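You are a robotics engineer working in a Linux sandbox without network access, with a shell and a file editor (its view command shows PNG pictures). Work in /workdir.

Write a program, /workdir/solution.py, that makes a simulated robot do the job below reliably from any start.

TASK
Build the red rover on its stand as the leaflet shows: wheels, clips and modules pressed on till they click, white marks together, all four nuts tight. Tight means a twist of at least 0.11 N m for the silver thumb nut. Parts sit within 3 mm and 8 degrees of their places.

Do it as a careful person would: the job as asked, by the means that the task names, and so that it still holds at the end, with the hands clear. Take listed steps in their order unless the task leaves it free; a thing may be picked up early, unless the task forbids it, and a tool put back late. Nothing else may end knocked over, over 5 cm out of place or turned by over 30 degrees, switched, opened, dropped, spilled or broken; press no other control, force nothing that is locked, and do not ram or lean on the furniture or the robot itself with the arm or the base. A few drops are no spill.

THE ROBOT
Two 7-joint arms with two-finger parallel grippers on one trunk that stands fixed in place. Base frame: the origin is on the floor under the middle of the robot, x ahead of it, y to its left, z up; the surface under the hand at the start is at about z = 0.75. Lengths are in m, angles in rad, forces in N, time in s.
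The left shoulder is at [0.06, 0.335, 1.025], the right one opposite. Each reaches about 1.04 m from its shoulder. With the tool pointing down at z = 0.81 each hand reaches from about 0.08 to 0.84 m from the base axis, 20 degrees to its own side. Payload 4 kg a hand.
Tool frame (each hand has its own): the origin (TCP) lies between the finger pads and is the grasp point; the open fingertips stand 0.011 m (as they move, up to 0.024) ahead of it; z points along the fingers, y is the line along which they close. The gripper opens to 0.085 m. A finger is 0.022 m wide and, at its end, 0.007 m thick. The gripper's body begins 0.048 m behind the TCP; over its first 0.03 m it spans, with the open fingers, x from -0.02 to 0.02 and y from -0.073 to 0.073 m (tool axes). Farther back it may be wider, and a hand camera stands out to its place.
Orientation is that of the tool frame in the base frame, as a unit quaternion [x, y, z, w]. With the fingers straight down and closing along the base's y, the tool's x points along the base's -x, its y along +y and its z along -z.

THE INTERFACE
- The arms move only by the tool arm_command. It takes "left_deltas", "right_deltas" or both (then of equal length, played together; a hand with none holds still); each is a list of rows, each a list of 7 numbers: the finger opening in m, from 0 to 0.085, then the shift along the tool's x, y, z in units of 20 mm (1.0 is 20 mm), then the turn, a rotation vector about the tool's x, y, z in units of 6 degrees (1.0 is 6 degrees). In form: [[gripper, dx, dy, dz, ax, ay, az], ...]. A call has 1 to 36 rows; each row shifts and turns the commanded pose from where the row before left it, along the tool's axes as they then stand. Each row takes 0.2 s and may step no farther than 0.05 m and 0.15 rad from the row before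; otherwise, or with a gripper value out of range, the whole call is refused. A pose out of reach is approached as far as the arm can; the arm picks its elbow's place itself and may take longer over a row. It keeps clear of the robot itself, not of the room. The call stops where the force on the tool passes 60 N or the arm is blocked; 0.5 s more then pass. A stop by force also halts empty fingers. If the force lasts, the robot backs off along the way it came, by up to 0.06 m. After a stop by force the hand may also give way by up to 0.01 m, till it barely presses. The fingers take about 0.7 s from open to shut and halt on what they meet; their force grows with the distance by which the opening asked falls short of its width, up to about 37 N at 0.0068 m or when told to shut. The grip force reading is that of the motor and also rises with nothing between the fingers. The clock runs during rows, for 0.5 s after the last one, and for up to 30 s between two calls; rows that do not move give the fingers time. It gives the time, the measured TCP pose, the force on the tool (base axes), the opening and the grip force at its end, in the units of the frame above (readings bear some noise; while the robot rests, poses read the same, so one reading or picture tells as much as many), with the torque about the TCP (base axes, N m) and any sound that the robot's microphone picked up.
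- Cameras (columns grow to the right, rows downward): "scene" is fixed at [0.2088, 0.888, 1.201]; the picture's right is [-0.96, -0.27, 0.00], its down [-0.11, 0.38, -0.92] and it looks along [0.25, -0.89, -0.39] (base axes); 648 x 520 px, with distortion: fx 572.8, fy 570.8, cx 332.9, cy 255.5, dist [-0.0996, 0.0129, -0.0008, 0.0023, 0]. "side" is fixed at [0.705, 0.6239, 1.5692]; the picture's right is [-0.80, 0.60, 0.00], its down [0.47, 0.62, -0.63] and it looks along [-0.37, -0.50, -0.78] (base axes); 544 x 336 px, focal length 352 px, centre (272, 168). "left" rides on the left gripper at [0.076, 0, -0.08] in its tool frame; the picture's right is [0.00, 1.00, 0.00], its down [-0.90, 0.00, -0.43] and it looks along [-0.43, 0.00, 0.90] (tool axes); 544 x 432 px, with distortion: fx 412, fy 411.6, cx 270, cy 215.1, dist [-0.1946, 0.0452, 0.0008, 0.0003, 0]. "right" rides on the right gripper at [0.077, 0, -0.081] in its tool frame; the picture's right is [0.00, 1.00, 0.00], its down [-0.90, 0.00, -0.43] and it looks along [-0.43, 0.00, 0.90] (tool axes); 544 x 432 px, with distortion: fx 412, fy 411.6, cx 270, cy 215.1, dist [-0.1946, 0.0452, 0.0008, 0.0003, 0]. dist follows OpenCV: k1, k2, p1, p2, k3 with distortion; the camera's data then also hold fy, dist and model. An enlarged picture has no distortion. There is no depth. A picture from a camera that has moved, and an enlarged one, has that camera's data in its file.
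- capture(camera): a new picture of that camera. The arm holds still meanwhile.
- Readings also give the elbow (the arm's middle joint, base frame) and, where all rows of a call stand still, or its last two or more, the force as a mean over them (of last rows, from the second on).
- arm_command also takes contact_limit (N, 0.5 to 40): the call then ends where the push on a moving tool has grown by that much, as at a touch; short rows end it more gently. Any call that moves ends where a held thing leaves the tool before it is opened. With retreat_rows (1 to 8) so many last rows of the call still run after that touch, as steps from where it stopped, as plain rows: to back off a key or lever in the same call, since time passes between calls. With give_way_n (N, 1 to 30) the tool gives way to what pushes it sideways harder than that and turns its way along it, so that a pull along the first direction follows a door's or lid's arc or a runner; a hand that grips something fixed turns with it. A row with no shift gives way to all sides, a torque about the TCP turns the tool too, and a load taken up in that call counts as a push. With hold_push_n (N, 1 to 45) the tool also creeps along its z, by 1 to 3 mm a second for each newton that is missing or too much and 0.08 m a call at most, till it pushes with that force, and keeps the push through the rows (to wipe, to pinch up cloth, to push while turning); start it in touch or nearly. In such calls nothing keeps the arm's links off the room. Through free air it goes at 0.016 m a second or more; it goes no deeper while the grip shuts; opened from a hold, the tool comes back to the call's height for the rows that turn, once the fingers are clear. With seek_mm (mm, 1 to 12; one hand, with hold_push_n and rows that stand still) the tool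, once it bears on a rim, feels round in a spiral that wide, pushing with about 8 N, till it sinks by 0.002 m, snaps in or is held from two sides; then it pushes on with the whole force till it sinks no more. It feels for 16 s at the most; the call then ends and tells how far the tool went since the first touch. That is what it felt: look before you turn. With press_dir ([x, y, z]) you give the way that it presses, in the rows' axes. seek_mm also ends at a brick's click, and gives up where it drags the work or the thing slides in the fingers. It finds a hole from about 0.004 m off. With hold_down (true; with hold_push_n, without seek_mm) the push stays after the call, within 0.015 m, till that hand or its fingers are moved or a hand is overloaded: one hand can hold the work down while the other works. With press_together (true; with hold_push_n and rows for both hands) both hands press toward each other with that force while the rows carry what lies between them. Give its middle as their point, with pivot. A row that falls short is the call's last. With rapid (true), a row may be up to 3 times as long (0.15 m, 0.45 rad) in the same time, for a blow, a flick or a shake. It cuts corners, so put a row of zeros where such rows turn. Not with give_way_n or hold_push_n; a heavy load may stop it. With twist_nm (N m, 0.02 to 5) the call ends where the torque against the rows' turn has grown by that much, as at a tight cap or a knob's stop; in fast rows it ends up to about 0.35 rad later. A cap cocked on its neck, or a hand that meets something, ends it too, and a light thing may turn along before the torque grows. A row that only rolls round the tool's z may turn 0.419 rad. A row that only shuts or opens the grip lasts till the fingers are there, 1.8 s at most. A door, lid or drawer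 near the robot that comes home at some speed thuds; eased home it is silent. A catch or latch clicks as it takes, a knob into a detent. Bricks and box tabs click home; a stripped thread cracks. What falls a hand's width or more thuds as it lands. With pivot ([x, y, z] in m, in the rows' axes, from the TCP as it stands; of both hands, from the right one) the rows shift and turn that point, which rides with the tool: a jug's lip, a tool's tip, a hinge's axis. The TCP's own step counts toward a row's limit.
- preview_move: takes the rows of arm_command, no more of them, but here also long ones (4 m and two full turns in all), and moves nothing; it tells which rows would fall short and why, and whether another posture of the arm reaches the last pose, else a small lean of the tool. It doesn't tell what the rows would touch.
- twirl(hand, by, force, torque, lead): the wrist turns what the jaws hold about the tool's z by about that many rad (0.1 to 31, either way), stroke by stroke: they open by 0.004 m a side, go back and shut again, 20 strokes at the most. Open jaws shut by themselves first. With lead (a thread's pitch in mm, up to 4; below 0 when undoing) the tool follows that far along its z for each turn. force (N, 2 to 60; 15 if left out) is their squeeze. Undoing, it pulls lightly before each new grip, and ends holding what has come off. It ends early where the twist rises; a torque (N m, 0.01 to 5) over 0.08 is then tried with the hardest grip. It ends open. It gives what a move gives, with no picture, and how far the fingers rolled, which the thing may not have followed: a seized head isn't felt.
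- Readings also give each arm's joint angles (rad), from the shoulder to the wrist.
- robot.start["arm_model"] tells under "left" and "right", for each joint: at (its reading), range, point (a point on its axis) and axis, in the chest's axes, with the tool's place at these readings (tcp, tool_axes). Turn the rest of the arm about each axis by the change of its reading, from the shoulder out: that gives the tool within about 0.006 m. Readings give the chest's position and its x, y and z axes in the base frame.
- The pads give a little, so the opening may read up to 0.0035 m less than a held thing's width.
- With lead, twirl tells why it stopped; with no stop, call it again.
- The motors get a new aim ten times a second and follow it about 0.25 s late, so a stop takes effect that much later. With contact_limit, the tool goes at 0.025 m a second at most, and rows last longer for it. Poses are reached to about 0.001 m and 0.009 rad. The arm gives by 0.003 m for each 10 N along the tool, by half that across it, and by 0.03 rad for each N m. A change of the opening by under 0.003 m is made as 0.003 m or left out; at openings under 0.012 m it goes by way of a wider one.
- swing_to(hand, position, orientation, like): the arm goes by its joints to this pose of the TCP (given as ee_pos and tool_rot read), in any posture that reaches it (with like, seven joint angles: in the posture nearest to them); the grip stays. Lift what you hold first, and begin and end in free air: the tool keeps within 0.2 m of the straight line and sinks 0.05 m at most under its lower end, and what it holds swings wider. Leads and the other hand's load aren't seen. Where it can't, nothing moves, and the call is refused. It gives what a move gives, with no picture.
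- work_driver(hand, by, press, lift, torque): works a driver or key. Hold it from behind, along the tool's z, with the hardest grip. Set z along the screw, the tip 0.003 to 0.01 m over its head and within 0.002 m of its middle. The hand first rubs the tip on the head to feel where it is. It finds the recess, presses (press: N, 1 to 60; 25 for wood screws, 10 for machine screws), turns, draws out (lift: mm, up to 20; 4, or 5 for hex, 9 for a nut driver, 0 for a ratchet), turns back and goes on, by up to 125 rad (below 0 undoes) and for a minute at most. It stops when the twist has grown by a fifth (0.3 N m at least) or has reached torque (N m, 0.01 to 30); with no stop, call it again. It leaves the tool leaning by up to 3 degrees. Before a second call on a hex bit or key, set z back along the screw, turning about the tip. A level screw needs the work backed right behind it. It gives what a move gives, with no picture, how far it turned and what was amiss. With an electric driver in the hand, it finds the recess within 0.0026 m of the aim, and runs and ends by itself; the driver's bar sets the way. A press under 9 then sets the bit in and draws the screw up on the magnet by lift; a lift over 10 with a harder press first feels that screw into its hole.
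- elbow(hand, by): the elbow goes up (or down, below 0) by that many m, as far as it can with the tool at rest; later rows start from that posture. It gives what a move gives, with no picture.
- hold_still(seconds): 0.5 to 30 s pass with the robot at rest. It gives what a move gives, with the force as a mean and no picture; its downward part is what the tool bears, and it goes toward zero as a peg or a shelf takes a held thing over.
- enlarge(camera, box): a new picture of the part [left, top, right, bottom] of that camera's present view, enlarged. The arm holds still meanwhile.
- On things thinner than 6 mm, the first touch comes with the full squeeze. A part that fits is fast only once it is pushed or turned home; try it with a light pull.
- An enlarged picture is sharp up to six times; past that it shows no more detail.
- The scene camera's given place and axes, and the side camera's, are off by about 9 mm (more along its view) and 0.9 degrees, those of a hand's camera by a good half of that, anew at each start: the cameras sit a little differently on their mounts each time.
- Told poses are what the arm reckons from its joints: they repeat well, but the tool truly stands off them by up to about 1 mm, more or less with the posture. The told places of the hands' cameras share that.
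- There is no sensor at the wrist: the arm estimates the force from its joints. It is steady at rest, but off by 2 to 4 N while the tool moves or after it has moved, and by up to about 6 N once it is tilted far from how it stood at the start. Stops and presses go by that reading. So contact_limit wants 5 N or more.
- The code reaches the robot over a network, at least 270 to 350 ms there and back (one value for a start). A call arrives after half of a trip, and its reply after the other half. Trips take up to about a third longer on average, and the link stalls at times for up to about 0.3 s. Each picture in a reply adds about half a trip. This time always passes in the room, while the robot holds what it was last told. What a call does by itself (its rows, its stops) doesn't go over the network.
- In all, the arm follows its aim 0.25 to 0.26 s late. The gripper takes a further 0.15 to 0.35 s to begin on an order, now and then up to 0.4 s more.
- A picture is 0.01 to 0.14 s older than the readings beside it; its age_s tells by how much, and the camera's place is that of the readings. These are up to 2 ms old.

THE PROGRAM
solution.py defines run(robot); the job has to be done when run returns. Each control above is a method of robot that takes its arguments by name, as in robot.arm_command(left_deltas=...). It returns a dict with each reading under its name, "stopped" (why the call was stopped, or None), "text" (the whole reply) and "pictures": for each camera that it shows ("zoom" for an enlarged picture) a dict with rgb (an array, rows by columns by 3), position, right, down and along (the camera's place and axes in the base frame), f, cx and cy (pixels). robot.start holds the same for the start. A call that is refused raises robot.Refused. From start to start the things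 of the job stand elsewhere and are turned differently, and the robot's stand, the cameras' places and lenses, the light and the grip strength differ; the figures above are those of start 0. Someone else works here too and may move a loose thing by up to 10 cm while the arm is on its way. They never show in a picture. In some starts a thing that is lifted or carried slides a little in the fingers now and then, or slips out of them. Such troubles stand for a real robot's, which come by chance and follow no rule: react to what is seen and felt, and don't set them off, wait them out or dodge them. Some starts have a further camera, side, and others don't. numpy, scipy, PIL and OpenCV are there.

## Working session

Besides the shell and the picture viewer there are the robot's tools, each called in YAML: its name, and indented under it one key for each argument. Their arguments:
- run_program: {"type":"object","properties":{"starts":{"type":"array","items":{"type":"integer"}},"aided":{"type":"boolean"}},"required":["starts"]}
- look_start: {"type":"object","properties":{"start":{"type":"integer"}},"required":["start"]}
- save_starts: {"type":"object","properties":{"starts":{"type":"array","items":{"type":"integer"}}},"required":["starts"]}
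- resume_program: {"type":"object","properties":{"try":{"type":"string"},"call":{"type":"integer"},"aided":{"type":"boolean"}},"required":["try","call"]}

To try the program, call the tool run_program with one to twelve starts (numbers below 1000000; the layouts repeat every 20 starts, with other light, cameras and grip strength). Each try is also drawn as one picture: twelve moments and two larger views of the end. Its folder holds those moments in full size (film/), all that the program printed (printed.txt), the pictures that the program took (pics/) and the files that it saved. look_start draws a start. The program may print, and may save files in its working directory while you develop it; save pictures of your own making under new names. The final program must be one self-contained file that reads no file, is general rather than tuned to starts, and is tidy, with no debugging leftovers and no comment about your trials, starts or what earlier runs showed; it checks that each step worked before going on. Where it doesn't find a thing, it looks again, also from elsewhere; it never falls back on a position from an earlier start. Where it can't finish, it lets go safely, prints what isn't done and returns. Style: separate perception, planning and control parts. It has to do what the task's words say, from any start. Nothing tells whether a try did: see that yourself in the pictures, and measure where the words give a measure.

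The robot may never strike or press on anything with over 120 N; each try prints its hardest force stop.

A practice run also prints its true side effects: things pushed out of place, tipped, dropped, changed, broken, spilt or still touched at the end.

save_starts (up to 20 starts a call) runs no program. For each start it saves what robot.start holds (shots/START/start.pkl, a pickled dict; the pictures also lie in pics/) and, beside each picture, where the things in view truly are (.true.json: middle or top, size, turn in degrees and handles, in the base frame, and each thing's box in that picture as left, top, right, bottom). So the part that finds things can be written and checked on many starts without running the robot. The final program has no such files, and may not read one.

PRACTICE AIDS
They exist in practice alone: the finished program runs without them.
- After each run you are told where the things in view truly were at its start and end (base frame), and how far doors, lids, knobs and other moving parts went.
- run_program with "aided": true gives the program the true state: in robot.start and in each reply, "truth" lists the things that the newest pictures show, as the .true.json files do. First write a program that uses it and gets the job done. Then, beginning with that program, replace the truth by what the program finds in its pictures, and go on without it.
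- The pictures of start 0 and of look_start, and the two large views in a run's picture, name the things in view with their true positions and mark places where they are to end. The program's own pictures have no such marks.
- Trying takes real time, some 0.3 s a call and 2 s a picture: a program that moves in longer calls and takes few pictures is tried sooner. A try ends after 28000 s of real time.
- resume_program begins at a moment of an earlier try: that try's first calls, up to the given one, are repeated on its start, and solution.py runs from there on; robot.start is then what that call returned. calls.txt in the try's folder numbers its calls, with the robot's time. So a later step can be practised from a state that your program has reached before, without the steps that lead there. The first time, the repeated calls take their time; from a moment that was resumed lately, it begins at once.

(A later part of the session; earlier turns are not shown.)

```bash
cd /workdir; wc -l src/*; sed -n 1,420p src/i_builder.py
```

```text
   242 src/a_base.py
   312 src/b_models.py
   348 src/c_vision.py
   499 src/d_search.py
   192 src/e_kinematics.py
   404 src/f_grips.py
   154 src/g_arm.py
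   148 src/h_scout.py
   413 src/i_builder.py
  2712 total
from h_scout import *


# ======================================================================================
# Control: putting a held part into its seat
# ======================================================================================

class Fitting:
    """Brings the part in an arm's fingers to its seat and makes it fast there."""

    TOUCH, LIGHT_PUSH, PUSHES, HOLD_DOWN = 10, 12, (22, 34, 45), 40
    HOME, ENTERED, NEARLY_ENTERED, OVERRUN, SIDESTEP = 2 * MM, 2.8 * MM, 4.8 * MM, -5 * MM, 1.5 * MM
    ON_THREAD, PITCH_MM, RUN_DOWN, TIGHT, SQUEEZE = 6.5 * MM, 0.8, 30, 0.2, 15

    def __init__(self, scout, arm, move):
        self.scout, self.arm, self.helper, self.load = scout, arm, scout.other(arm), arm.load
        self.seat, self.grip, self.opening = move.seat, move.grip, move.openings[1]
        self.feeling, self.sidestep = False, np.zeros(3)
        self.way = scout.bench.chassis[:3, :3] @ move.seat.way
        self.begun = scout.bench.has_entered(move.seat, move.start)
        self.goal = scout.bench.nearest_place(move.seat, move.start) if self.begun else move.goal

    @property
    def tool(self):
        """Where the hand stands when the part is home."""
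        return shifted(self.goal @ inv(self.load.T), self.sidestep)

    @property
    def entry(self):
        return shifted(self.tool, -self.way * (RUN_UP + self.seat.depth))

    @property
    def missing(self):
        return (self.tool[:3, 3] - self.arm.T[:3, 3]) @ self.way

    @property
    def astray(self):
        return np.linalg.norm(cross(self.tool[:3, 3] - self.arm.T[:3, 3], self.way)) > self.NEARLY_ENTERED

    def carry_out(self):
        """A part that was taken up in its seat may be fast there, so it is not lifted off first."""
        if not self.begun:
            self.arm.travel(shifted(self.entry, 0.03 * Z), self.scout.relief())
        if not (self.begun and self.seat.fixing == SCREWED):
            with self.chassis_held() if self.seat.steadied else contextlib.nullcontext():
                self.insert()
        if self.seat.fixing == SCREWED:
            self.tighten()

    def insert(self):
        """The first try goes by sight alone; the later ones also feel for the opening, or try beside it."""
        arm, go_in = self.arm, {LAID: self.lay, PRESSED: self.press, SCREWED: self.set_on_thread}[self.seat.fixing]
        arm.clicked = False
        if self.begun and go_in():
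            return
        sidesteps = [step * axis for axis in self.seat.beside or [0 * X] for step in (self.SIDESTEP, -self.SIDESTEP)]
        for attempt, sidestep in enumerate([0 * X, 0 * X, *sidesteps]):
            self.feeling = attempt > 0 and not self.seat.beside
            self.sidestep = self.scout.bench.chassis[:3, :3] @ sidestep
            if self.begun or attempt:
                self.draw_back()
            else:
                self.line_up()
            self.line_up()
            if go_in():
                return
            if arm.popped:
                break
        self.draw_back()
        raise Setback(f"the {self.seat.kind.name} would not go in")

    def draw_back(self):
        self.arm.move(shifted(self.arm.T, self.way * ((self.entry[:3, 3] - self.arm.T[:3, 3]) @ self.way)))

    @contextlib.contextmanager
    def chassis_held(self):
        """The other hand holds the rover down on its stand meanwhile."""
        helper, hand = self.helper, self.arm.solids() + hand_solids(self.arm.span, self.tool)
        try:
            goal = self.bring_helper(hand)
            try:
                helper.move(shifted(goal, -3 * MM * Z), contact_limit=self.TOUCH)
                helper.press(helper.aim(-Z - 0.35 * self.seat.sideways * self.way), self.HOLD_DOWN, 8, hold_down=True)
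                yield
            finally:
                helper.relax()
                helper.rise(HOVER)
        finally:
            with contextlib.suppress(Setback):
                self.scout.park(helper, hand)

    def bring_helper(self, hand):
        """Bring the other hand's fingertips close over the rover's rear; returns the pose in which they touch it."""
        self.helper.set_fingers(0)
        for goal in self.scout.planner.holding_poses(self.helper.chain, hand):
            with contextlib.suppress(Setback):
                self.helper.travel(shifted(goal, HOVER * Z), self.scout.relief(hand))
                if not self.helper.move(shifted(goal, 0.015 * Z)):
                    return goal
        raise Setback("the rover cannot be held down")

    def line_up(self):
        """Look at the held part and at its seat, and bring the one before the other."""
        arm, load = self.arm, self.load
        view = arm.capture()
        _, T = sight_held(self.seat.kind, arm.T @ load.T, view, arm.T, load.width)
        load.T = inv(arm.T) @ T
        self.goal = seen_seat(self.seat, self.goal, view, self.scout.bench,
                              [(self.seat.kind.solid, T), *self.helper.solids()])
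        shift, angle = gap_between(arm.T, self.entry)
        if shift > 0.7 * MM or angle > 0.008:
            if arm.move(*([shifted(self.entry, 0.015 * Z)] if shift > 0.02 else []), self.entry):
                raise Setback(f"the {arm.side} arm was stopped before the seat")

    def within(self, depth):
        return self.missing < depth or self.arm.clicked

    def slide_in(self, depth):
        """Go on, with a light push where the part catches, till it is within `depth` of home or goes no farther."""
        arm, before = self.arm, math.inf
        while not (self.within(depth) or arm.popped) and self.missing < before - 2 * MM:
            before = self.missing
            arm.move(shifted(arm.T, (self.missing + MM) * self.way), contact_limit=self.TOUCH)
            if not self.within(depth):
                arm.press(self.way, self.LIGHT_PUSH, 3)
                arm.relax()

    def feed(self, depth):
        """Slide the part in, feeling for the opening where it meets a rim."""
        self.slide_in(depth)
        for _ in range(2 * self.feeling):
            before = self.missing
            if self.within(depth) or self.arm.popped:
                break
            self.arm.press(self.way, self.LIGHT_PUSH, 3, seek_mm=3)
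            self.arm.relax()
            if self.missing > before - MM:
                break
            self.slide_in(depth)
        return self.within(depth)

    def lay(self):
        return self.feed(self.HOME) and not self.astray

    def press(self):
        """Press the part on till it clicks; one that has done so before may have stayed fast."""
        arm, part = self.arm, self.load.part
        if self.feed(self.ENTERED) or self.missing < self.NEARLY_ENTERED:
            self.push()
        stayed = part.clicked and self.missing < self.HOME
        if not (arm.clicked or arm.popped or self.seat.sideways) and self.missing < self.ENTERED:
            self.push_with_fingertips()
        part.clicked = arm.clicked or stayed
        if not (part.clicked or arm.load):
            arm.rise(HOVER)
            raise Setback(f"the {part.kind.name} did not click")
        return part.clicked

    def push(self):
        """Push ever harder till the part clicks, and once more should it spring out again."""
        arm = self.arm
        for _ in range(3):
            for force in self.PUSHES:
                if not (self.within(self.OVERRUN) or arm.popped):
                    arm.press(arm.aim(self.way), force, 6)
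            arm.relax()
            if not (arm.clicked and arm.popped):
                return
            arm.clicked = arm.popped = False

    def push_with_fingertips(self):
        """Let go of the part, in case the fingers bear on something beside it, and push on its top."""
        arm, R, height = self.arm, self.arm.T[:3, :3], self.seat.kind.solid.tops(np.eye(4), [0], [0]).item()
        touch = fingertips_on(apply(self.goal, height * Z), R, 8 * MM * np.clip(-10 * R[2, 0], -1, 1))
        free = self.scout.relief().hand_room(0, touch)[0] >= 0
        arm.unload().T = self.goal
        self.load.T, self.sidestep = inv(touch) @ self.goal, np.zeros(3)
        arm.set_fingers(self.opening)
        arm.rise(0.045)
        if free:
            arm.set_fingers(0)
            if not arm.move(shifted(touch, 8 * MM * Z), contact_limit=self.TOUCH):
                arm.move(touch, contact_limit=self.TOUCH)
                self.push()

    def set_on_thread(self):
        on = self.feed(self.ON_THREAD)
        self.arm.relax()
        return on

    def tighten(self):
        """Take the nut anew, squarely over its stud, and run it down till it takes the twist that makes it tight."""
        arm, square, rolled, resisted = self.arm, shifted(self.goal @ self.grip, -1.5 * MM * self.way), 0.0, 0
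        arm.unload()
        arm.set_fingers(self.load.width + 8 * MM)
        while rolled < 2 * self.RUN_DOWN:
            upright = Rotation.align_vectors([square[:3, 2]], [arm.T[:3, 2]])[0].as_matrix() @ arm.T[:3, :3]
            arm.move(pose(square[:3, 3], upright))
            stopped, angle = arm.twirl(by=31, force=self.SQUEEZE, torque=self.TIGHT, lead=self.PITCH_MM)
            rolled, resisted = rolled + max(angle, 1), resisted + 1 if stopped and "torque asked" in stopped else 0
            if resisted > (rolled < self.RUN_DOWN):
                return
            if arm.width < self.load.width:
                break
        arm.set_fingers(self.load.width + 8 * MM)
        arm.rise(HOVER)
        self.load.part.lose()
        raise Setback("the nut did not come tight")


# ======================================================================================
# Control: building the rover
# ======================================================================================

class Builder:
    TOUCH = 8
    MOVES_A_PART, SPARE_MOVES = 4, 8
    CLEAR, SEATED = 0.42, 0.25

    def __init__(self, robot):
        self.scout, self.steps = Scout(robot), leaflet_steps()

    @property
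    def bench(self):
        return self.scout.bench

    def open_seats(self, step):
        return [seat for seat in step if not (self.bench and self.bench.filling(seat))]

    def build(self):
        if self.scout.planner is None:
            self.scout.survey()
        moves = collections.Counter()
        while step := next(filter(self.open_seats, self.steps), None):
            moves[step[0]] += 1
            if moves[step[0]] > self.MOVES_A_PART * len(step) + self.SPARE_MOVES:
                raise Setback(f"the {self.open_seats(step)[0].kind.name} could not be fitted")
            try:
                self.advance(self.open_seats(step))
            except Setback as setback:
                self.report(setback)

    def report(self, setback):
        print(f"Trying again: {setback}.")

    def advance(self, seats):
        """Make one move toward filling these seats."""
        wanted = [part for part in self.bench.parts if not part.seat and any(seat.kind is part.kind for seat in seats)]
        for part in wanted:
            if part.T is None:
                self.scout.find_again(part, seats)
        move = self.scout.planner.next_move(seats)
        if move.cost == math.inf:
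            for part in wanted:
                part.lose()
            raise Setback(f"no way was found to fit the {seats[0].kind.name}")
        arm = self.scout.arms[move.hand]
        self.scout.make_way(arm)
        if not move.width:
            self.drag(arm, move)
        elif self.pick(arm, move):
            arm.popped = False
            try:
                self.deliver(arm, move)
            except Setback as setback:
                if not isinstance(setback, Slipped):
                    move.part.failed_grips.append(move.grip)
                self.empty_hand(arm, move)
                raise
            finally:
                if arm.popped:
                    self.doubt_nearest(move)

    def doubt_nearest(self, move):
        """Something has come loose near the move's goal: have what had clicked there pressed home again."""
        pressed = [part for part in self.bench.parts if part.seat and part.seat.fixing == PRESSED]
        pressed.sort(key=lambda part: np.linalg.norm(part.middle - move.goal[:3, 3]))
        for part in pressed[:2 if move.part.seat and move.seat.sideways else 1]:
            part.seat = None

    def pick(self, arm, move):
        """Take the part; False if it has turned out to lie otherwise than was planned for."""
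        part, planned = move.part, move.start @ move.grip
        arm.set_fingers(FULLY_OPEN)
        arm.travel(shifted(planned, HOVER * Z), self.scout.relief())
        others = self.bench.things(but=part)
        score, found = sight(part.kind, move.start, arm.capture(), self.bench, others)
        if score < BELIEVED:
            self.bench.letdowns.append((part.kind, part.T))
        if score < (BELIEVED if part.sought else self.CLEAR):
            part.lose()
            raise Setback(f"the {part.kind.name} is not where it was")
        part.T, tool = found, found @ move.grip
        shift, angle = gap_between(planned, tool)
        cramped = self.scout.planner.relief(others).hand_room(move.openings[0], tool)[0] < 0
        if shift > 5 * MM or angle > 10 * DEG or cramped:
            return False
        arm.set_fingers(move.openings[0])
        stopped = arm.move(shifted(tool, 0.05 * Z)) or arm.move(tool, contact_limit=self.TOUCH)
        if not stopped:
            arm.set_fingers(0)
        if stopped or not -3.5 * MM < arm.width - move.width < 2 * MM:
            part.failed_grips.append(move.grip)
            self.bench.letdowns.append((part.kind, found))
            arm.set_fingers(move.openings[0])
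            arm.rise(HOVER)
            part.lose()
            raise Setback(f"the {part.kind.name} could not be gripped")
        held = inv(move.grip)
        arm.load = Load(part, nudged(held, twist_between(held, inv(arm.T) @ found) * [1, 0, 1, 0, 1, 0]), move.width)
        move.start = found
        part.take()
        return True

    def drag(self, arm, move):
        """Draw the part along under the fingertips; where it ends up has to be seen anew."""
        tool = move.start @ move.grip
        move.part.failed_grips.append(move.grip)
        arm.set_fingers(0)
        arm.travel(shifted(tool, HOVER * Z), self.scout.relief())
        if not arm.move(shifted(tool, 0.015 * Z)) and arm.move(shifted(tool, -6 * MM * Z), contact_limit=self.TOUCH):
            arm.press(arm.aim(-Z), self.TOUCH, 3)
            arm.move(shifted(arm.T, (move.goal - move.start)[:3, 3]), contact_limit=2 * self.TOUCH)
            arm.relax()
        arm.rise(HOVER)
        move.part.lose()

    def deliver(self, arm, move):
        """Bring the held part to its seat, or to the spot where it is to be gripped anew."""
        if move.seat is None:
            self.put_down(arm, move.goal, move.openings[1])
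        else:
            Fitting(self.scout, arm, move).carry_out()
            self.release(arm, move.openings[1])
            self.inspect(arm, move.part, move.seat)

    def put_down(self, arm, goal, opening):
        load = arm.load
        arm.travel(shifted(goal @ inv(load.T), 0.045 * Z), self.scout.relief())
        _, T = sight_held(load.part.kind, arm.T @ load.T, arm.capture(), arm.T, load.width)
        load.T = inv(arm.T) @ T
        tool = goal @ inv(load.T)
        arm.move(shifted(tool, 0.035 * Z), shifted(tool, -0.5 * MM * Z), contact_limit=self.TOUCH)
        blocked = arm.T[2, 3] - tool[2, 3] > 6 * MM
        self.release(arm, opening)
        if blocked:
            load.part.lose()

    def release(self, arm, opening):
        if arm.load:
            arm.unload()
            arm.set_fingers(opening)
        arm.rise(HOVER)

    def empty_hand(self, arm, move):
        """After a setback, put the part back where it was taken from, unless it has fallen, to be looked at anew."""
        if not arm.load:
            return
        try:
            arm.rest(1)
            self.put_down(arm, move.start, move.openings[0])
        except Slipped:
            arm.unload()
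            arm.rise(0.04)
        except Setback:
            self.let_go(arm)
        move.part.lose()

    def inspect(self, arm, part, seat):
        """Make sure by pictures that the part sits in its seat; one that has clicked or come tight is fast there."""
        arm.set_fingers(FULLY_OPEN)
        seen = self.shown_seated(part, seat, [arm.capture()]) or self.shown_seated(
            part, seat, self.scout.look_round(part.middle, 0.25, 30, (0, -180)))
        if not seen and seat.fixing == LAID:
            part.lose()
            raise Setback(f"the {part.kind.name} is not in its seat")
        if not seen:
            print(f"The {part.kind.name} is fast, but the pictures do not show it well.")
        part.T, part.seat = self.bench.place_of(seat), seat

    def shown_seated(self, part, seat, views):
        if not views:
            return False
        self.bench.shift_tray(tray_motion(views, self.bench))
        return seen_in_seat(seat, views, self.bench, self.bench.things(but=part))[0] > self.SEATED

    def finish(self):
        """Leave both hands empty and clear of the work, and say what is left to do."""
        for arm in sorted(self.scout.arms, key=lambda arm: arm.load is None):
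            try:
                if arm.load:
                    self.let_go(arm)
                self.scout.park(arm)
            except Setback as setback:
                print(f"The {arm.side} hand is not parked: {setback}.")
        missing = [seat.kind.name for step in self.steps for seat in self.open_seats(step)]
        print("Not fitted: " + ", ".join(missing) + "." if missing else "The rover is built.")

    def let_go(self, arm):
        """Lower the held part onto whatever is under it and open the fingers."""
        opening = min(FULLY_OPEN, arm.load.width + 8 * MM)
        with contextlib.suppress(Slipped):
            arm.move(shifted(arm.T, (self.bench.ground(arm.T[:3, 3]) - arm.T[2, 3]) * Z), contact_limit=self.TOUCH)
        self.release(arm, opening)


def run(robot):
    builder = Builder(robot)
    try:
        builder.build()
    except Setback as setback:
        print(f"Giving up: {setback}.")
    builder.finish()
```

```bash
cd /workdir; cat src/g_arm.py; cat dev/restate.py; cat dev/mk.py
```

```text
from f_grips import *


# ======================================================================================
# Control: one arm and its camera
# ======================================================================================

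class Setback(Exception):
    """A step did not go as planned."""


class Refusal(Setback):
    """The robot would not take a command."""


class Slipped(Setback):
    """The part has left the fingers."""


@dataclass
class Load:
    """A part in the fingers, its pose in the tool frame and the width by which it is held."""
    part: Part
    T: np.ndarray
    width: float


class Arm:
    LONGEST_CALL = 36

    def __init__(self, robot, side):
        self.robot, self.side = robot, side
        self.outward = Y if side == "left" else -Y
        start = robot.start
        self.chain = Chain(start["arm_model"][side], pose(start["chest position"], np.transpose(start["chest axes"])))
        self.correction, self.bias = np.eye(4), np.zeros(3)
        self.opening, self.load, self.parked = FULLY_OPEN, None, False
        self.clicked = self.popped = False
        self.note(start)

    def note(self, reply):
        """Take in the readings of a reply; returns why its call was stopped, or None."""
        self.reply = reply
        self.T = pose(self.reading("ee_pos") + self.bias, Rotation.from_quat(self.reading("tool_rot")).as_matrix())
        self.q, self.width = self.reading("joint angles"), float(self.reading("grip_width"))
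        self.clicked |= bool(re.search(r"heard:.*(snap|click)", reply["text"]))
        self.popped |= bool(re.search(r"heard:.*pop", reply["text"]))
        if self.load and self.width < self.load.width - 6 * MM:
            raise Slipped(f"the {self.load.part.kind.name} has left the fingers")
        return reply["stopped"]

    def reading(self, name):
        return np.array(self.reply[f"{self.side}_{name}"])

    @property
    def span(self):
        """How far apart the fingers truly stand."""
        return self.load.width if self.load else min(self.width, FULLY_OPEN)

    def command(self, control, **arguments):
        try:
            return self.note(getattr(self.robot, control)(**arguments))
        except self.robot.Refused as refusal:
            raise Refusal(f"{control} was refused for the {self.side} arm: {refusal}") from None

    def play(self, rows, **options):
        return self.command("arm_command", **{f"{self.side}_deltas": rows}, **options)

    def move(self, *goals, **options):
        """Go straight through these poses; returns why it was stopped, or None."""
        path = [T for A, B in zip([self.T, *goals], goals) for T in straight(A, B)]
        steps = [inv(A) @ B for A, B in zip([self.T, *path], path)]
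        rows = [[self.opening, *(step[:3, 3] / 0.02).tolist(), *(rotvec(step) / (6 * DEG)).tolist()] for step in steps]
        for first in range(0, len(rows), self.LONGEST_CALL):
            if self.play(rows[first:first + self.LONGEST_CALL], **options):
                break
        return self.reply["stopped"]

    def rise(self, height):
        return self.move(shifted(self.T, height * Z))

    def stay(self, count=1, **options):
        return self.play([[self.opening, 0, 0, 0, 0, 0, 0]] * count, **options)

    def rest(self, seconds=0.5):
        self.command("hold_still", seconds=seconds)

    def relax(self):
        """Stop pushing: make the pose that the hand has the one that it aims at."""
        self.swing(self.T, self.q, splits=0)

    def set_fingers(self, opening):
        if abs(opening - self.opening) > 1e-4:
            self.opening = float(opening)
            self.stay()

    def press(self, way, force, count, **options):
        """Push along a direction of the base frame with this force for so many rows."""
        return self.stay(count, hold_push_n=force, press_dir=(way @ self.T[:3, :3]).tolist(), **options)

    def aim(self, way):
        """How to press so that a firm push acts along `way`: an arm that bears down also shoves outward."""
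        return unit(way + 0.2 * way[2] * unit((self.T[:3, 3] - self.chain.points[1]) * (1, 1, 0)))

    def twirl(self, **how):
        """Turn what is between the fingers; returns why that ended, or None, and how far they have rolled."""
        stopped = self.command("twirl", hand=self.side, **how)
        self.opening = min(self.width, FULLY_OPEN)
        rolled = re.search(r"fingers rolled: *(-?[\d.]+)", self.reply["text"])
        return stopped, float(rolled[1]) if rolled else 0.0

    def unload(self):
        """Take the held part to be lying where the hand has it; returns the part."""
        load, self.load = self.load, None
        load.part.put(self.T @ load.T)
        return load.part

    def swing(self, goal, posture, splits=2):
        """Go by the joints, in halves where the whole way is refused."""
        try:
            return self.command("swing_to", hand=self.side, position=(goal[:3, 3] - self.bias).tolist(),
                                orientation=Rotation.from_matrix(goal[:3, :3]).as_quat().tolist(),
                                like=posture.tolist())
        except Refusal:
            if not splits:
                raise
        halfway = (self.q + posture) / 2
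        return (self.swing(shifted(self.chain.forward(halfway)[0][0], self.bias), halfway, splits - 1)
                or self.swing(goal, posture, splits - 1))

    def solids(self):
        return hand_solids(self.span, self.T)

    def way_to(self, goal, relief):
        load = apply(self.load.T, self.load.part.kind.solid.skin(5 * MM)) if self.load else None
        return route(self.chain, self.T, self.q, goal, relief, self.span, load)

    def travel(self, goal, relief, stops=None):
        """Go to a pose over the top of everything."""
        stops = stops or self.way_to(goal, relief)
        if not stops:
            raise Setback(f"the {self.side} arm has no free way")
        self.parked = False
        stopped = ((not np.allclose(stops[0], self.T) and self.move(stops[0]))
                   or any(self.swing(stop, self.chain.solve(stop)[0][0]) for stop in stops[1:])
                   or (not np.allclose(stops[-1], goal) and self.move(goal)))
        if stopped:
            raise Setback(f"the {self.side} arm was stopped on its way: {self.reply['stopped']}")

    def capture(self):
        self.rest()
        picture = self.robot.capture(camera=self.side)["pictures"][self.side]
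        self.T[:3, :3] = (View(picture).told @ inv(CAMERA_IN_TOOL))[:3, :3]
        return View(picture, apply(self.T, CAMERA_IN_TOOL[:3, 3]), self.correction, self.solids()[:1])
"""restate.py run call seated... : write states.pkl for a plain run. seated = seat_index:part_index (flat order of leaflet_steps / bench.parts); part_index=? loses a part"""
from dv import *
import os
run,call=sys.argv[1],int(sys.argv[2]);n=int(run.split('start')[1]);st=pickle.load(open(f'/workdir/shots/{n}/start.pkl','rb'))
n%=20;F=pickle.load(open(f'/workdir/dev/seen{n+20 if n in(1,2,3) else n}.pkl','rb'));arms=[];C=None
fs=sorted((f for f in glob.glob(f'/workdir/runs/{run}/pics/*.png') if not os.path.basename(f).startswith('000')),key=lambda p:int(os.path.basename(p).split('_')[0]))
for side in('right','left'):
    T=pose(st[side+'_ee_pos'],Rotation.from_quat(st[side+'_tool_rot']).as_matrix());off=np.array(st['pictures'][side]['position'])-apply(T,CAMERA_IN_TOOL[:3,3]);vs=[]
    for f in [f for f in fs if side in f][:4]:
        j=json.load(open(f[:-3]+'json'));j['rgb']=np.array(Image.open(f).convert('RGB'));v=View(j,np.array(j['position'])-off);v.blockers=[(fingers(85),v.told@inv(CAMERA_IN_TOOL))];vs.append(v)
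    pads=pad_view(vs);m=rough_mount(pads)
    for v in vs: v.T=v.told@m
    c=fit_pose(CHASSIS,F[-1],vs,spread([0.02,0.02,0.01],[0.002,0.002,0.1]),0.01);c,corr=calibrate(vs,pads,c,m);C=c if C is None else C
    arms.append(dict(correction=corr,bias=C[:3,3]-c[:3,3],opening=FULLY_OPEN,parked=False));print(side,off/MM,c[:3,3]/MM)
b=Bench(C);seats=[s for x in leaflet_steps() for s in x]
for p,T in zip(b.parts,F): p.T=C@inv(F[-1])@T
idx={}
for a in sys.argv[3:]:
    s,i=a.split(':');p=b.parts[int(i)]
    if s=='?': p.lose()
    else: s=int(s);assert seats[s].kind is p.kind;p.T,p.seat=b.place_of(seats[s]),seats[s];idx[p]=s
print([(i,p.kind.name,None if p.T is None else np.round(p.middle/MM).astype(int).tolist()) for i,p in enumerate(b.parts) if not p.seat]);print([(i,s.kind.name,np.round(b.place_of(s)[:2,3]/MM).tolist()) for i,s in enumerate(seats)][:6])
f=f'/workdir/runs/{run}/states.pkl';A=pickle.load(open(f,'rb')) if os.path.exists(f) else {}
A[call]=dict(chassis=C,tray=C,leaflet=F[-2],centre=C[:3,3],parts=[dict(p.__dict__,kind=p.kind.name,seat=idx.get(p)) for p in b.parts],arms=arms,start={k:st[k] for k in('arm_model','chest position','chest axes')})
pickle.dump(A,open(f,'wb'))
"""python3 dev/mk.py [run_folder call] [extra.py]: dev build, optionally resuming from a saved state"""
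import sys,subprocess,pickle,base64,glob
a=sys.argv[1:];extra=[x for x in a if x.endswith('.py')];a=[x for x in a if not x.endswith('.py')]
subprocess.run(['python3','/workdir/dev/build.py','/workdir/dev/spy.py',*extra],check=True)
if a:
    S=pickle.load(open(glob.glob(f'/workdir/runs/{a[0]}*/states.pkl')[0],'rb'));n=int(a[1])
    assert n in S,sorted(S)
    t=open('/workdir/solution.py').read().replace('RESUME = None',f'RESUME = ({n}, "{base64.b64encode(pickle.dumps(S[n])).decode()}")')
    open('/workdir/solution.py','w').write(t)
```

```bash
cd /workdir; grep -n "RUN_UP\|ROW_SHIFT" src/*.py | head; sed -n '/^def straight/,/^$/p' src/e_kinematics.py; sed -n '/^class Seat/,/^def leaflet_steps/p' src/b_models.py; sed -n '/^def leaflet_steps/,$p' src/b_models.py; ls runs | tail -30; cat dev/lg.sh
```

```text
src/e_kinematics.py:9:ROW_SHIFT, ROW_TURN = 0.04, 0.13
src/e_kinematics.py:22:def straight(A, B, shift=ROW_SHIFT, angle=ROW_TURN):
src/f_grips.py:13:RUN_UP, OVERTRAVEL = 4 * MM, 10 * MM
src/f_grips.py:95:            rooms = np.minimum(rooms, self.relief.hand_room(width, pose(-way * (self.seat.depth + RUN_UP)) @ tools)
src/f_grips.py:331:        entry = shifted(goal, -self.bench.chassis[:3, :3] @ seat.way * (seat.depth + RUN_UP))
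src/i_builder.py:30:        return shifted(self.tool, -self.way * (RUN_UP + self.seat.depth))
def straight(A, B, shift=ROW_SHIFT, angle=ROW_TURN):
    """Poses from A (left out) to B."""
    twist = twist_between(A, B)
    count = max(1, math.ceil(np.linalg.norm(twist[:3]) / shift), math.ceil(np.linalg.norm(twist[3:]) / angle))
    return [nudged(A, twist * (i + 1) / count) for i in range(count)]

class Seat:
    """A part's place on the chassis: it goes in `depth` mm along `way`, into the part in seat `on`, if any.

    A seat is `steadied` where a push on it would shift the stand or tip the chassis over the stand's front.
    Where feeling round for the opening would lever a motor out, it is tried along the axes `beside` instead.
    """

    def __init__(self, kind, at, depth, fixing, rotation=None, way=-Z, on=None, beside=()):
        self.kind, self.fixing, self.way, self.on, self.beside = kind, fixing, way, on, beside
        self.T, self.depth = pose(np.array(at) * MM, rotation), depth * MM
        self.sideways = way[2] > -0.5
        self.steadied = self.sideways or at[0] > STAND_FRONT


def leaflet_steps():
def leaflet_steps():
    """The seats that each step of the leaflet fills."""
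    sides = [(np.array([1, side, 1]), rot(-side * 90 * DEG * X)) for side in (-1, 1)]
    level = SPACER_LENGTH + DECK_THICKNESS
    motors = [Seat(MOTOR, MOTOR_SEAT * mirror, 8.6, LAID, outward) for mirror, outward in sides]
    deck = Seat(DECK, (0, 0, level), STUD_HEIGHT - SPACER_LENGTH, LAID)
    return [motors,
            [Seat(CLIP, CLIP_SEAT * mirror, 22.4, PRESSED, beside=[X]) for mirror, _ in sides],
            [Seat(WHEEL, AXLE * mirror, 10, PRESSED, outward, -outward[:, 2], motor, beside=[Z, X])
             for (mirror, outward), motor in zip(sides, motors)],
            [Seat(LINE_SENSOR, (LINE_SEAT, 0, 0), 6, PRESSED), Seat(BATTERY, (BATTERY_SEAT, 0, 0), 7, LAID)],
            [Seat(SPACER, (*at, 0), STUD_HEIGHT, LAID) for at in STUDS],
            [deck],
            [Seat(NUT, (*at, level), STUD_HEIGHT - level, SCREWED) for at in STUDS],
            *([Seat(kind, (x, 0, level), 6, PRESSED, on=deck)]
              for kind, x in ((BEACON, BEACON_SEAT), (SONAR, SONAR_SEAT), (CONTROLLER, CONTROLLER_SEAT)))]
025_start112
025_start113
025_start118
025_start119
026_start100
026_start104
026_start105
026_start106
026_start107
026_start108
026_start109
026_start110
026_start112
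026_start113
026_start118
026_start119
027_start120
027_start121
027_start122
027_start123
027_start124
027_start125
027_start131
027_start132
027_start134
027_start135
027_start136
027_start137
029_start124
030_start124
#!/bin/bash
# lg.sh run [from_call [to_call]] : condensed log
awk -v a=${2:-0} -v b=${3:-99999} '/^[0-9]+ /{n=$1} n>=a && n<=b' /workdir/runs/$1*/log.txt | grep -v "swing [LR] t.*g[0-9]* *$\|op85 .*g0 *$\|captu\|^      err" | sed -E "s/'(hold_push_n|press_dir|contact_limit|seek_mm)'/\1/g; s/arm_c //; s/ +/ /g; s/press_dir: \[[^]]*\]//; s/it sank and bears again, or is held from two sides/SANK/; s/tool went since the first touch/went/" | cut -c1-${W:-230}
```

```bash
cd /workdir; sed -n '525,565p;640,675p' runs/027_start137/calls.txt | cut -c1-200; grep -n "28.7" runs/026_start106/printed.txt | head
```

```text
525 1265.1 s hold_still
526 1265.5 s capture
527 1266.9 s arm_command
528 1268.6 s arm_command
529 1269.6 s swing_to
530 1271.0 s arm_command
531 1272.2 s arm_command
532 1334.3 s twirl
533 1335.3 s arm_command
534 1407.4 s twirl
535 1408.4 s arm_command
536 1447.7 s twirl
537 1449.3 s arm_command
538 1450.5 s arm_command
539 1452.3 s arm_command
540 1458.2 s swing_to
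541 1459.6 s hold_still
542 1459.8 s capture
543 1473.5 s swing_to
544 1474.8 s hold_still
545 1475.1 s capture
546 1479.6 s swing_to
547 1480.9 s hold_still
548 1481.3 s capture
549 1487.9 s swing_to
550 1497.3 s swing_to
551 1498.7 s hold_still
552 1498.9 s capture
553 1501.2 s arm_command
554 1502.2 s arm_command
555 1505.0 s arm_command
556 1506.6 s arm_command
557 1508.0 s arm_command
558 1509.0 s arm_command
559 1536.0 s twirl
560 1537.0 s arm_command
561 1551.8 s twirl
562 1553.2 s arm_command
563 1554.7 s arm_command
564 1556.5 s arm_command
565 1566.9 s swing_to
640 2058.4 s arm_command
641 2061.3 s arm_command
642 2062.9 s arm_command
643 2064.3 s arm_command
644 2065.4 s arm_command
645 2077.3 s twirl
646 2078.3 s arm_command
647 2081.2 s twirl
648 2082.8 s arm_command
649 2084.1 s arm_command
650 2085.9 s arm_command
651 2100.8 s swing_to
652 2102.1 s hold_still
653 2102.4 s capture
654 2108.1 s swing_to
655 2109.4 s hold_still
656 2109.8 s capture
657 2115.5 s swing_to
658 2116.8 s hold_still
659 2117.1 s capture
660 2120.4 s swing_to
661 2121.7 s hold_still
662 2122.0 s capture
663 2124.0 s arm_command
664 2125.0 s arm_command
665 2127.8 s arm_command
666 2129.2 s arm_command
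667 2130.6 s arm_command
668 2131.6 s arm_command
669 2143.6 s twirl
670 2144.6 s arm_command
671 2156.6 s twirl
672 2158.0 s arm_command
673 2159.8 s arm_command
674 2161.1 s hold_still
675 2161.4 s capture
```

```bash
cd /workdir; grep -n "28\.7" runs/026_start106/log.txt | cut -c1-200 | head; grep -n "snap\|pop" runs/026_start106/log.txt | cut -c1-160 | head -30; cat runs/026_start106/printed.txt | head -30
```

```text
372:   FIT clip True missing 28.7 off [ 3.2  0.7 28.7]
430:434 arm_c R x2 op0 d[ 7.8 -0.1 28.7] t1641 p[ 447.2 -125.7  840.9] F[-1.4 -1.6  1.1] w25.7 g45   
515:504 arm_c R x1 op68 d[0. 0. 0.] t1788 p[328.7  40.6 855.9] F[-1.2 -3.   0.1] w68.3 g0   
908:822 arm_c L x1 op0 d[ 0.  -0.  12.9] t2524 p[ 497.1 -128.7  863.2] F[ 2.1 -0.2  1.2] w21.6 g44 {'contact_limit': 10.0} stopped in row 1: TOUCH 
910:823 swing L t2525 p[ 497.1 -128.7  863.2] F[ 2.2 -0.2  0.8] w21.6 g45   
912:824 arm_c L x1 op30 d[0. 0. 0.] t2526 p[ 497.1 -128.7  863.2] F[ 2.2 -0.2  0.6] w30.5 g0   
369:380 arm_c R x1 op0 d[16.  -0.1 27. ] t1456 p[431.4 -33.9 848.3] F[-0.9  0.   1.9] w25.7 g45 {'contact_limit': 10.0} stopped in row 1: TOUCH heard: snap
438:440 arm_c R x6 op0 d[0. 0. 0.] t1650 p[ 446.8 -126.   815.1] F[-3.5 -3.3 35.5] w25.7 g45 {'hold_push_n': 34.0, 'press_dir': [0.07, 0.1, 0.99]}  heard: snap
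479:473 arm_c L x6 op0 d[0. 0. 0.] t1724 p[466.4   9.9 802.4] F[-5.8 33.1  6.5] w55.9 g45 {'hold_push_n': 34.0, 'press_dir': [-0.72, -0.01, 0.7]}  heard: snap
541:524 arm_c R x6 op0 d[0. 0. 0.] t1835 p[ 466.7 -160.1  802.2] F[ -6.3 -32.4   8. ] w55.6 g45 {'hold_push_n': 45.0, 'press_dir': [-0.72, 0.01, 0.69]}  heard: 
607:577 arm_c L x1 op0 d[-0.  -0.  10.8] t1939 p[328.9 -80.9 815.2] F[ 3.8 -2.   1.4] w15.9 g45 {'contact_limit': 10.0}  heard: snap
1038:925 arm_c R x6 op0 d[0. 0. 0.] t2736 p[367.2 -66.2 865.2] F[-2.1  1.1 33.8] w19.7 g45 {'hold_push_n': 34.0, 'press_dir': [0.42, -0.18, 0.89]}  heard: snap
1093:968 arm_c R x6 op0 d[0. 0. 0.] t2831 p[327.3 -80.  864.8] F[-0.3 -2.2 22.6] w16.7 g44 {'hold_push_n': 22.0, 'press_dir': [0.15, 0.14, 0.98]}  heard: snap
1149:1018 arm_c R x6 op0 d[0. 0. 0.] t2990 p[465.2 -79.2 856.4] F[-2.  -2.7 22.1] w44.0 g45 {'hold_push_n': 22.0, 'press_dir': [-0.1, -0.17, 0.98]}  heard: snap
Trying again: the clip has left the fingers.
Trying again: the clip has left the fingers.
Trying again: the spacer has left the fingers.
Trying again: the deck is not where it was.
Trying again: the controller is not where it was.
The rover is built.
```

```bash
cd /workdir; sed -n '228,262p' runs/027_start124/calls.txt; cat dev/spy.py; cat dev/e1.py
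```

```text
228 648.4 s arm_command
229 649.8 s arm_command
230 661.5 s swing_to
231 662.6 s arm_command
232 664.0 s hold_still
233 664.3 s capture
234 667.1 s arm_command
235 668.7 s arm_command
236 670.1 s arm_command
237 672.0 s arm_command
238 680.2 s swing_to
239 681.5 s hold_still
240 681.9 s capture
241 684.3 s arm_command
242 685.4 s arm_command
243 688.2 s arm_command
244 689.9 s arm_command
245 691.5 s arm_command
246 695.9 s swing_to
247 699.9 s swing_to
248 701.2 s hold_still
249 701.5 s capture
250 703.4 s arm_command
251 704.7 s hold_still
252 705.0 s capture
253 706.5 s arm_command
254 708.7 s arm_command
255 709.8 s swing_to
256 711.5 s arm_command
257 712.7 s arm_command
258 714.5 s arm_command
259 715.9 s hold_still
260 716.1 s capture
261 719.9 s swing_to
262 721.2 s hold_still
# ---- development harness (never part of the final program) ----
import pickle as _pk, time as _tm, traceback as _tb, base64 as _b64, builtins as _bi
np.set_printoptions(precision=1, suppress=True, linewidth=200)
_LOG = open('log.txt', 'w', buffering=1)
_FITS = open('fits.pkl', 'wb')
def log(*a): _bi.print(*a, file=_LOG)
def print(*a):
    log('##', *a)
    if not str(a[0]).startswith(' '): _bi.print(*a)
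def _tl(T): return '%.0f' % (math.acos(min(1, -T[2, 2])) / DEG) + ('^' if T[2, 0] > .1 else 'v' if T[2, 0] < -.1 else '')
def _short(s):
    return re.sub(r'; the commanded pose.*| \((left|right) hand\)', '', s).replace('the force on the tool changed by as much as was asked', 'TOUCH')
class Spy:
    def __init__(self, robot, n0=0):
        self._r, self.n, self.start, self.Refused, self.pics = robot, n0, robot.start, robot.Refused, 0
    def __getattr__(self, name):
        f = getattr(self._r, name)
        def call(**k):
            side = k.get('hand') or k.get('camera') or ('left' if 'left_deltas' in k else 'right')
            self.n += 1
            try: r = f(**k)
            except self.Refused as x:
                log(self.n, name, side, 'REFUSED', str(x)[:200]); raise
            opts = {a: (np.round(np.array(b, float), 2).tolist()) for a, b in k.items() if a not in ('hand', 'camera', 'position', 'orientation', 'like') and 'deltas' not in a}
            s = ''
            if name == 'arm_command':
                rows = np.array(k[side + '_deltas']); s = 'x%d op%.0f d%s ' % (len(rows), rows[0, 0] / MM, rows[:, 1:4].sum(0) * 20)
            if side + '_ee_pos' in r:
                s += 't%.0f p%s F%s w%.1f g%.0f' % (r['clock'], np.array(r[side + '_ee_pos']) / MM, np.array(r[side + '_wrist_force']), r[side + '_grip_width'] / MM, r[side + '_grip_force'])
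            extra = [l for l in r['text'].split('\n') if l.strip() and not l.startswith(('clock', 'left_', 'right_', 'chest', 'left joints', 'right joints')) and l != r['stopped']] if name != 'capture' else []
            if name == 'capture': self.pics += 1; s += 'pic%d' % self.pics
            if name != 'hold_still' or extra: log(self.n, name[:5], side[0].upper(), s, opts or '', _short(r['stopped'] or ''), ' / '.join(extra)[:400])
            return r
        return call
def _keep(tag, view, items):
    v = view.with_pixels(view.rgb)
    v.__class__ = _Plain; d = dict(v.__dict__)
    d['blockers'] = [(next(o for o in range(90) if fingers(o) is s), T) for s, T in view.blockers]
    if tag == 'pic': view.no = SPY.n; d['rgb'] = cv2.imencode('.png', d['rgb'])[1]
    else: d['rgb'] = None
    _pk.dump((tag, view.no, d, items), _FITS); _FITS.flush()
class _Plain: pass
def _wrap():
    g = globals()
    def sight_(kind, T, view, *a, f=sight):
        r = f(kind, T, view, *a); log('   sight', kind.name, '%.2f' % r[0], twist_between(T, r[1]) * 1e3); _keep('sight', view, [(kind.name, T), (kind.name, r[1])]); return r
    def held_(kind, T, view, tool, width, f=sight_held):
        r = f(kind, T, view, tool, width); log('   held', kind.name, '%.2f' % r[0], 'tool axes', (twist_between(T, r[1]).reshape(2, 3) @ tool[:3, :3]).ravel() * 1e3); _keep('held', view, [(kind.name, T), (kind.name, r[1])]); return r
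    def seat_(seat, goal, view, *a, f=seen_seat):
        r = f(seat, goal, view, *a); log('   seat', twist_between(goal, r) * 1e3); return r
    def in_seat(seat, views, bench, others, raised=0.0, f=seen_in_seat):
        r = f(seat, views, bench, others, raised)
        if not raised: log('   inspect', seat.kind.name, '%.2f' % r[0], twist_between(bench.place_of(seat), r[1]) * 1e3); _keep('inspect', views[-1], [(seat.kind.name, r[1])])
        return r
    def tray(views, bench, f=tray_motion):
        r = f(views, bench)
        if not np.allclose(r, np.eye(4)): log('   TRAY', twist_between(bench.chassis, r @ bench.chassis) * 1e3)
        return r
    def parts(kind, count, views, bench, centre, radius, any_rest=False, levels=(None,), f=find_parts):
        t = _tm.time(); r = f(kind, count, views, bench, centre, radius, any_rest, levels)
        log('   find', kind.name, 'any' * any_rest, 'near' * (radius < 1), 'ROVER' * (len(levels) > 1), *['| %.2f %s up%s' % (s, apply(T, kind.solid.middle) / MM, T[2, :3]) for s, T in r], '%.0fs' % (_tm.time() - t)); return r
    def ident(kind, T, views, bench, f=identify_at):
        t = _tm.time(); s, F = r = f(kind, T, views, bench)
        log('   close', kind.name, len(views), '%.2f' % s, *([] if F is None else [apply(F, kind.solid.middle) / MM, 'up', F[2, :3]]), '%.0fs' % (_tm.time() - t))
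        if F is not None: _keep('close', views[-1], [(kind.name, F)])
        return r
    g.update(identify_at=ident)
    g.update(seen_in_seat=in_seat, tray_motion=tray, find_parts=parts)
    g.update(sight=sight_, sight_held=held_, seen_seat=seat_)
    def next_move(self, seats, f=Planner.next_move):
        _save(); t = _tm.time(); m = f(self, seats)
        if m.cost < math.inf: log(f"=== {m.part.kind.name} {'seat %s' % (m.seat.T[:3, 3] / MM) if m.seat else 'STAGE'} {'RL'[m.hand]} cost {m.cost:.1f} w{m.width/MM:.0f} open{np.array(m.openings)/MM} {_tl(m.start@m.grip)}>{_tl(m.goal@m.grip)} from {m.start[:3,3]/MM} to {m.goal[:3,3]/MM} ({_tm.time()-t:.0f}s)")
        return m
    Planner.next_move = next_move
    def move(self, *goals, f=Arm.move, **k):
        r = f(self, *goals, **k); e = twist_between(goals[-1], self.T) * 1e3
        if k or np.abs(e[:3]).max() > 1.5: log('      err', e)
        return r
    Arm.move = move
    for name in ('lay', 'press', 'set_on_thread'):
        def home(self, f=getattr(Fitting, name)):
            r = f(self); log('   FIT', self.seat.kind.name, r, 'missing %.1f' % (self.missing / MM), 'off', (self.arm.T[:3, 3] - self.tool[:3, 3]) / MM); return r
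        setattr(Fitting, name, home)
    def holding_poses(self, chain, hand, f=Planner.holding_poses):
        Ts = f(self, chain, hand)
        for T in Ts[:1] if len(hand) > 1 else (): log('   holder z', T[:3, 2] * 10, 'x', T[:3, 0] * 10, 'gap %.0f' % (1e3 * min(s.distance(apply(inv(W) @ T, BODY_CLOUD)).min() for s, W in hand)))
        return Ts
    Planner.holding_poses = holding_poses
    def report(self, setback, f=Builder.report):
        f(self, setback); self.fails = getattr(self, 'fails', 0) + 1
        if self.fails >= FAILS: raise SystemExit
    Builder.report = report
    def capture(self, f=Arm.capture):
        v = f(self); _keep('pic', v, []); return v
    Arm.capture = capture
_STATES = {}
def _save():
    B = BUILDER; seats = [s for st in B.steps for s in st]; b = B.bench
    _STATES[SPY.n] = dict(chassis=b.chassis, tray=b.tray, leaflet=b.leaflet, centre=B.scout.centre,
        parts=[dict(p.__dict__, kind=p.kind.name, seat=seats.index(p.seat) if p.seat else None) for p in b.parts],
        arms=[dict(correction=a.correction, bias=a.bias, opening=a.opening, parked=a.parked) for a in B.scout.arms], start={k: v for k, v in START.items() if k in ('arm_model', 'chest position', 'chest axes')})
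    _pk.dump(_STATES, open('states.pkl', 'wb'))
def _restore(B, S):
    seats = [s for st in B.steps for s in st]; b = B.scout.bench = Bench(S['chassis']); b.tray, b.leaflet, B.scout.centre = S['tray'], S['leaflet'], S['centre']
    for p, d in zip(b.parts, S['parts']): p.__dict__.update(d, kind=p.kind, seat=None if d['seat'] is None else seats[d['seat']])
    for a, d in zip(B.scout.arms, S['arms']): a.__dict__.update(d); a.note(SPY.start)
    B.scout.planner = Planner(b, [a.chain for a in B.scout.arms])
FAILS = 2
RESUME = None
_run = run
def run(robot):
    global SPY, START, Builder, red_spot
    S = RESUME and _pk.loads(_b64.b64decode(RESUME[1]))
    SPY = Spy(robot, RESUME[0] if S else 0); _wrap()
    if S:
        SPY.start = {'pictures': {}, **S['start'], **robot._r.hold_still(seconds=.5)} if False else {'pictures': {}, **SPY.hold_still(seconds=.5), **S['start']}
        red_spot = lambda views: S['centre']
    START = SPY.start
    class B(Builder):
        def __init__(self, robot):
            global BUILDER
            super().__init__(robot); BUILDER = self
            if S: _restore(self, S)
    Builder = B
    t = _tm.time()
    try: _run(SPY)
    except BaseException:
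        log(_tb.format_exc()); _bi.print('CRASH', _tb.format_exc()[-400:])
    finally:
        import resource; log('real %.0f s, cpu %.0f s, rss %.0f' % (_tm.time() - t, _tm.process_time(), resource.getrusage(0).ru_maxrss / 1e3))
FAILS = 10
```

```bash
cd /workdir; sed -n '352,385p' runs/026_start106/log.txt | cut -c1-210; sed -n '600,612p' runs/026_start106/log.txt | cut -c1-210; echo; grep -h "contact_limit.*snap" runs/02[0-6]*/log.txt | cut -c1-170 | head -20
```

```text
368 arm_c R x2 op38 d[-43.6   0.4  25.4] t1433 p[615.3 284.5 774.2] F[-2.1  1.2  1.4] w37.3 g0 {'contact_limit': 8.0}  
      err [ 0.2 -0.3 -0.3  1.9  0.1 -0.2]
369 arm_c R x1 op0 d[0. 0. 0.] t1435 p[615.2 284.4 773.8] F[-2.1  1.1  1.5] w25.7 g45   
370 arm_c R x2 op0 d[ 43.3  -0.1 -25. ] t1436 p[615.6 284.3 824.6] F[-1.2  0.3  1.5] w25.7 g45   
371 swing_to right REFUSED it found no way there; nothing moved
372 swing R t1442 p[559.3 141.  859.4] F[-1.1 -0.1  2.1] w25.7 g45   
373 swing R t1448 p[428.5 -33.9 876.7] F[-0.2  0.3  1.5] w25.7 g45   
375 captu R pic97   
   held clip 0.52 tool axes [-0.2 -0.1 -0.2  1.2  0.1 -1.5]
   seat [ 0.1 -0.2  0.5  0.1 -0.1  0.9]
376 arm_c R x2 op0 d[14.9 -0.4 25.8] t1452 p[430.1 -34.8 850.8] F[ 0.1 -3.1  8. ] w25.7 g44   
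      err [ 1.6 -0.6  4.2 -0.5 -6.3  0.8]
378 captu R pic98   
   held clip 0.45 tool axes [-0.   0.  -0.1  0.6  0.3  0.3]
   seat [-0.  -0.3  0.2 -0.5 -0.1 -0.8]
379 arm_c R x1 op0 d[3.4 0.1 2.8] t1455 p[429.7 -34.6 850.7] F[ 0.7 -4.4 16.1] w25.7 g45   
      err [  1.2  -0.1   4.    1.1 -12.2   3.4]
380 arm_c R x1 op0 d[16.  -0.1 27. ] t1456 p[431.4 -33.9 848.3] F[-0.9  0.   1.9] w25.7 g45 {'contact_limit': 10.0} stopped in row 1: TOUCH heard: snap
      err [ 1.7  0.7 29.   0.  -8.2 -0. ]
381 swing R t1457 p[431.7 -33.8 849. ] F[-0.9 -0.1  2.1] w25.7 g45   
   FIT clip True missing 28.7 off [ 3.2  0.7 28.7]
382 arm_c R x1 op34 d[0. 0. 0.] t1459 p[431.6 -33.7 848. ] F[-0.4  0.   2.2] w33.5 g0   
383 arm_c R x2 op34 d[-39.    0.2 -64.1] t1460 p[431.2 -33.8 923.1] F[-0.7 -0.1  1.1] w33.5 g0   
384 arm_c R x1 op85 d[0. 0. 0.] t1462 p[431.2 -33.6 922.9] F[-0.8  0.   1. ] w85.3 g0   
386 captu R pic99   
   inspect clip 0.67 [ 0.1  0.2  0.1  0.7  0.2 -0.9]
387 swing R t1468 p[ 395.1  -34.1 1026.1] F[-1.3 -1.7 -0.9] w85.3 g0   
389 captu R pic100   
390 swing R t1476 p[ 446.4   18.1 1025.8] F[ 0.  -2.6  1.3] w85.3 g0   
392 captu R pic101   
393 swing R t1483 p[ 498.3  -34.  1025.7] F[-0.9 -0.8  0.1] w85.3 g0   
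395 captu R pic102   
   inspect clip 0.08 [ 0.1  0.3 -0.1 -1.3  0.4 -0.7]
   find clip  near  | 0.55 [502.9 -34.6 786.2] up[ 1.  0. -0.] | 0.05 [499.2 -39.2 829.7] up[ 0.9 -0.1  0.4] 11s
573 captu L pic127   
   held line sensor 0.62 tool axes [-0.6 -0.  -0.4  3.4 -5.5 -0.4]
   seat [ 1.2 -0.2  0.9  0.3 -0.  -0.2]
574 arm_c L x2 op0 d[ 0.4  1.4 29.7] t1935 p[329.3 -80.5 824.4] F[ 3.5 -1.   0.3] w15.9 g45   
576 captu L pic128   
   held line sensor 0.56 tool axes [ 0.  -0.  -0.   1.9 -1.4 -0.5]
   seat [ 0.1 -0.2  0.3  0.5 -0.2  0.1]
577 arm_c L x1 op0 d[-0.  -0.  10.8] t1939 p[328.9 -80.9 815.2] F[ 3.8 -2.   1.4] w15.9 g45 {'contact_limit': 10.0}  heard: snap
      err [ 0.3 -0.3  1.1  1.6  3.8  1.3]
578 swing L t1940 p[328.9 -80.9 815.2] F[ 5.1 -2.2 -0.8] w15.9 g45   
   FIT line sensor True missing 0.1 off [-0.1  0.1  0.1]
579 swing R t1941 p[473.1 -83.2 805.5] F[-3.  -3.3  2.1] w0.0 g36   
580 arm_c R x2 op0 d[ 10.6 -32.1 -67. ] t1942 p[472.8 -84.1 880.3] F[-0.6 -2.   0.1] w0.0 g35   

734 arm_c R x1 op0 d[-0.1  0.1 11. ] t2319 p[ 328.4 -181.4  869.9] F[ 4.   2.  -0.9] w16.8 g45 {'contact_limit': 10.0} stopped in row 1: TOUCH heard: snap
698 arm_c R x1 op0 d[ 2.8  0.1 10.7] t2327 p[317.6 -29.7 865.4] F[1.4 0.4 0.2] w45.1 g46 {'contact_limit': 10.0} stopped in row 1: TOUCH heard: snap
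398 arm_c L x1 op0 d[-0.1 -0.  11.3] t984 p[ 329.4 -178.5  814.8] F[-2.1  1.7 -0.2] w16.0 g45 {'contact_limit': 10.0} stopped in row 1: TOUCH heard: snap
329 arm_c R x1 op0 d[-0.1 -0.  10.9] t781 p[328.8  12.2 814.5] F[ 1.7 -2.2  1.8] w16.0 g49 {'contact_limit': 10.0} stopped in row 1: TOUCH heard: snap
380 arm_c R x1 op0 d[16.  -0.1 27. ] t1456 p[431.4 -33.9 848.3] F[-0.9  0.   1.9] w25.7 g45 {'contact_limit': 10.0} stopped in row 1: TOUCH heard: snap
577 arm_c L x1 op0 d[-0.  -0.  10.8] t1939 p[328.9 -80.9 815.2] F[ 3.8 -2.   1.4] w15.9 g45 {'contact_limit': 10.0}  heard: snap
371 arm_c R x1 op0 d[-0.1 -0.2 11.4] t905 p[ 379.  -131.2  815.1] F[0.3 2.  0.3] w15.9 g38 {'contact_limit': 10.0} stopped in row 1: TOUCH heard: snap
394 arm_c L x1 op0 d[ 0.1  0.  11.1] t1120 p[332.2 -29.8 814.8] F[-0.1 -0.4  6.1] w47.9 g48 {'contact_limit': 10.0}  heard: snap
```

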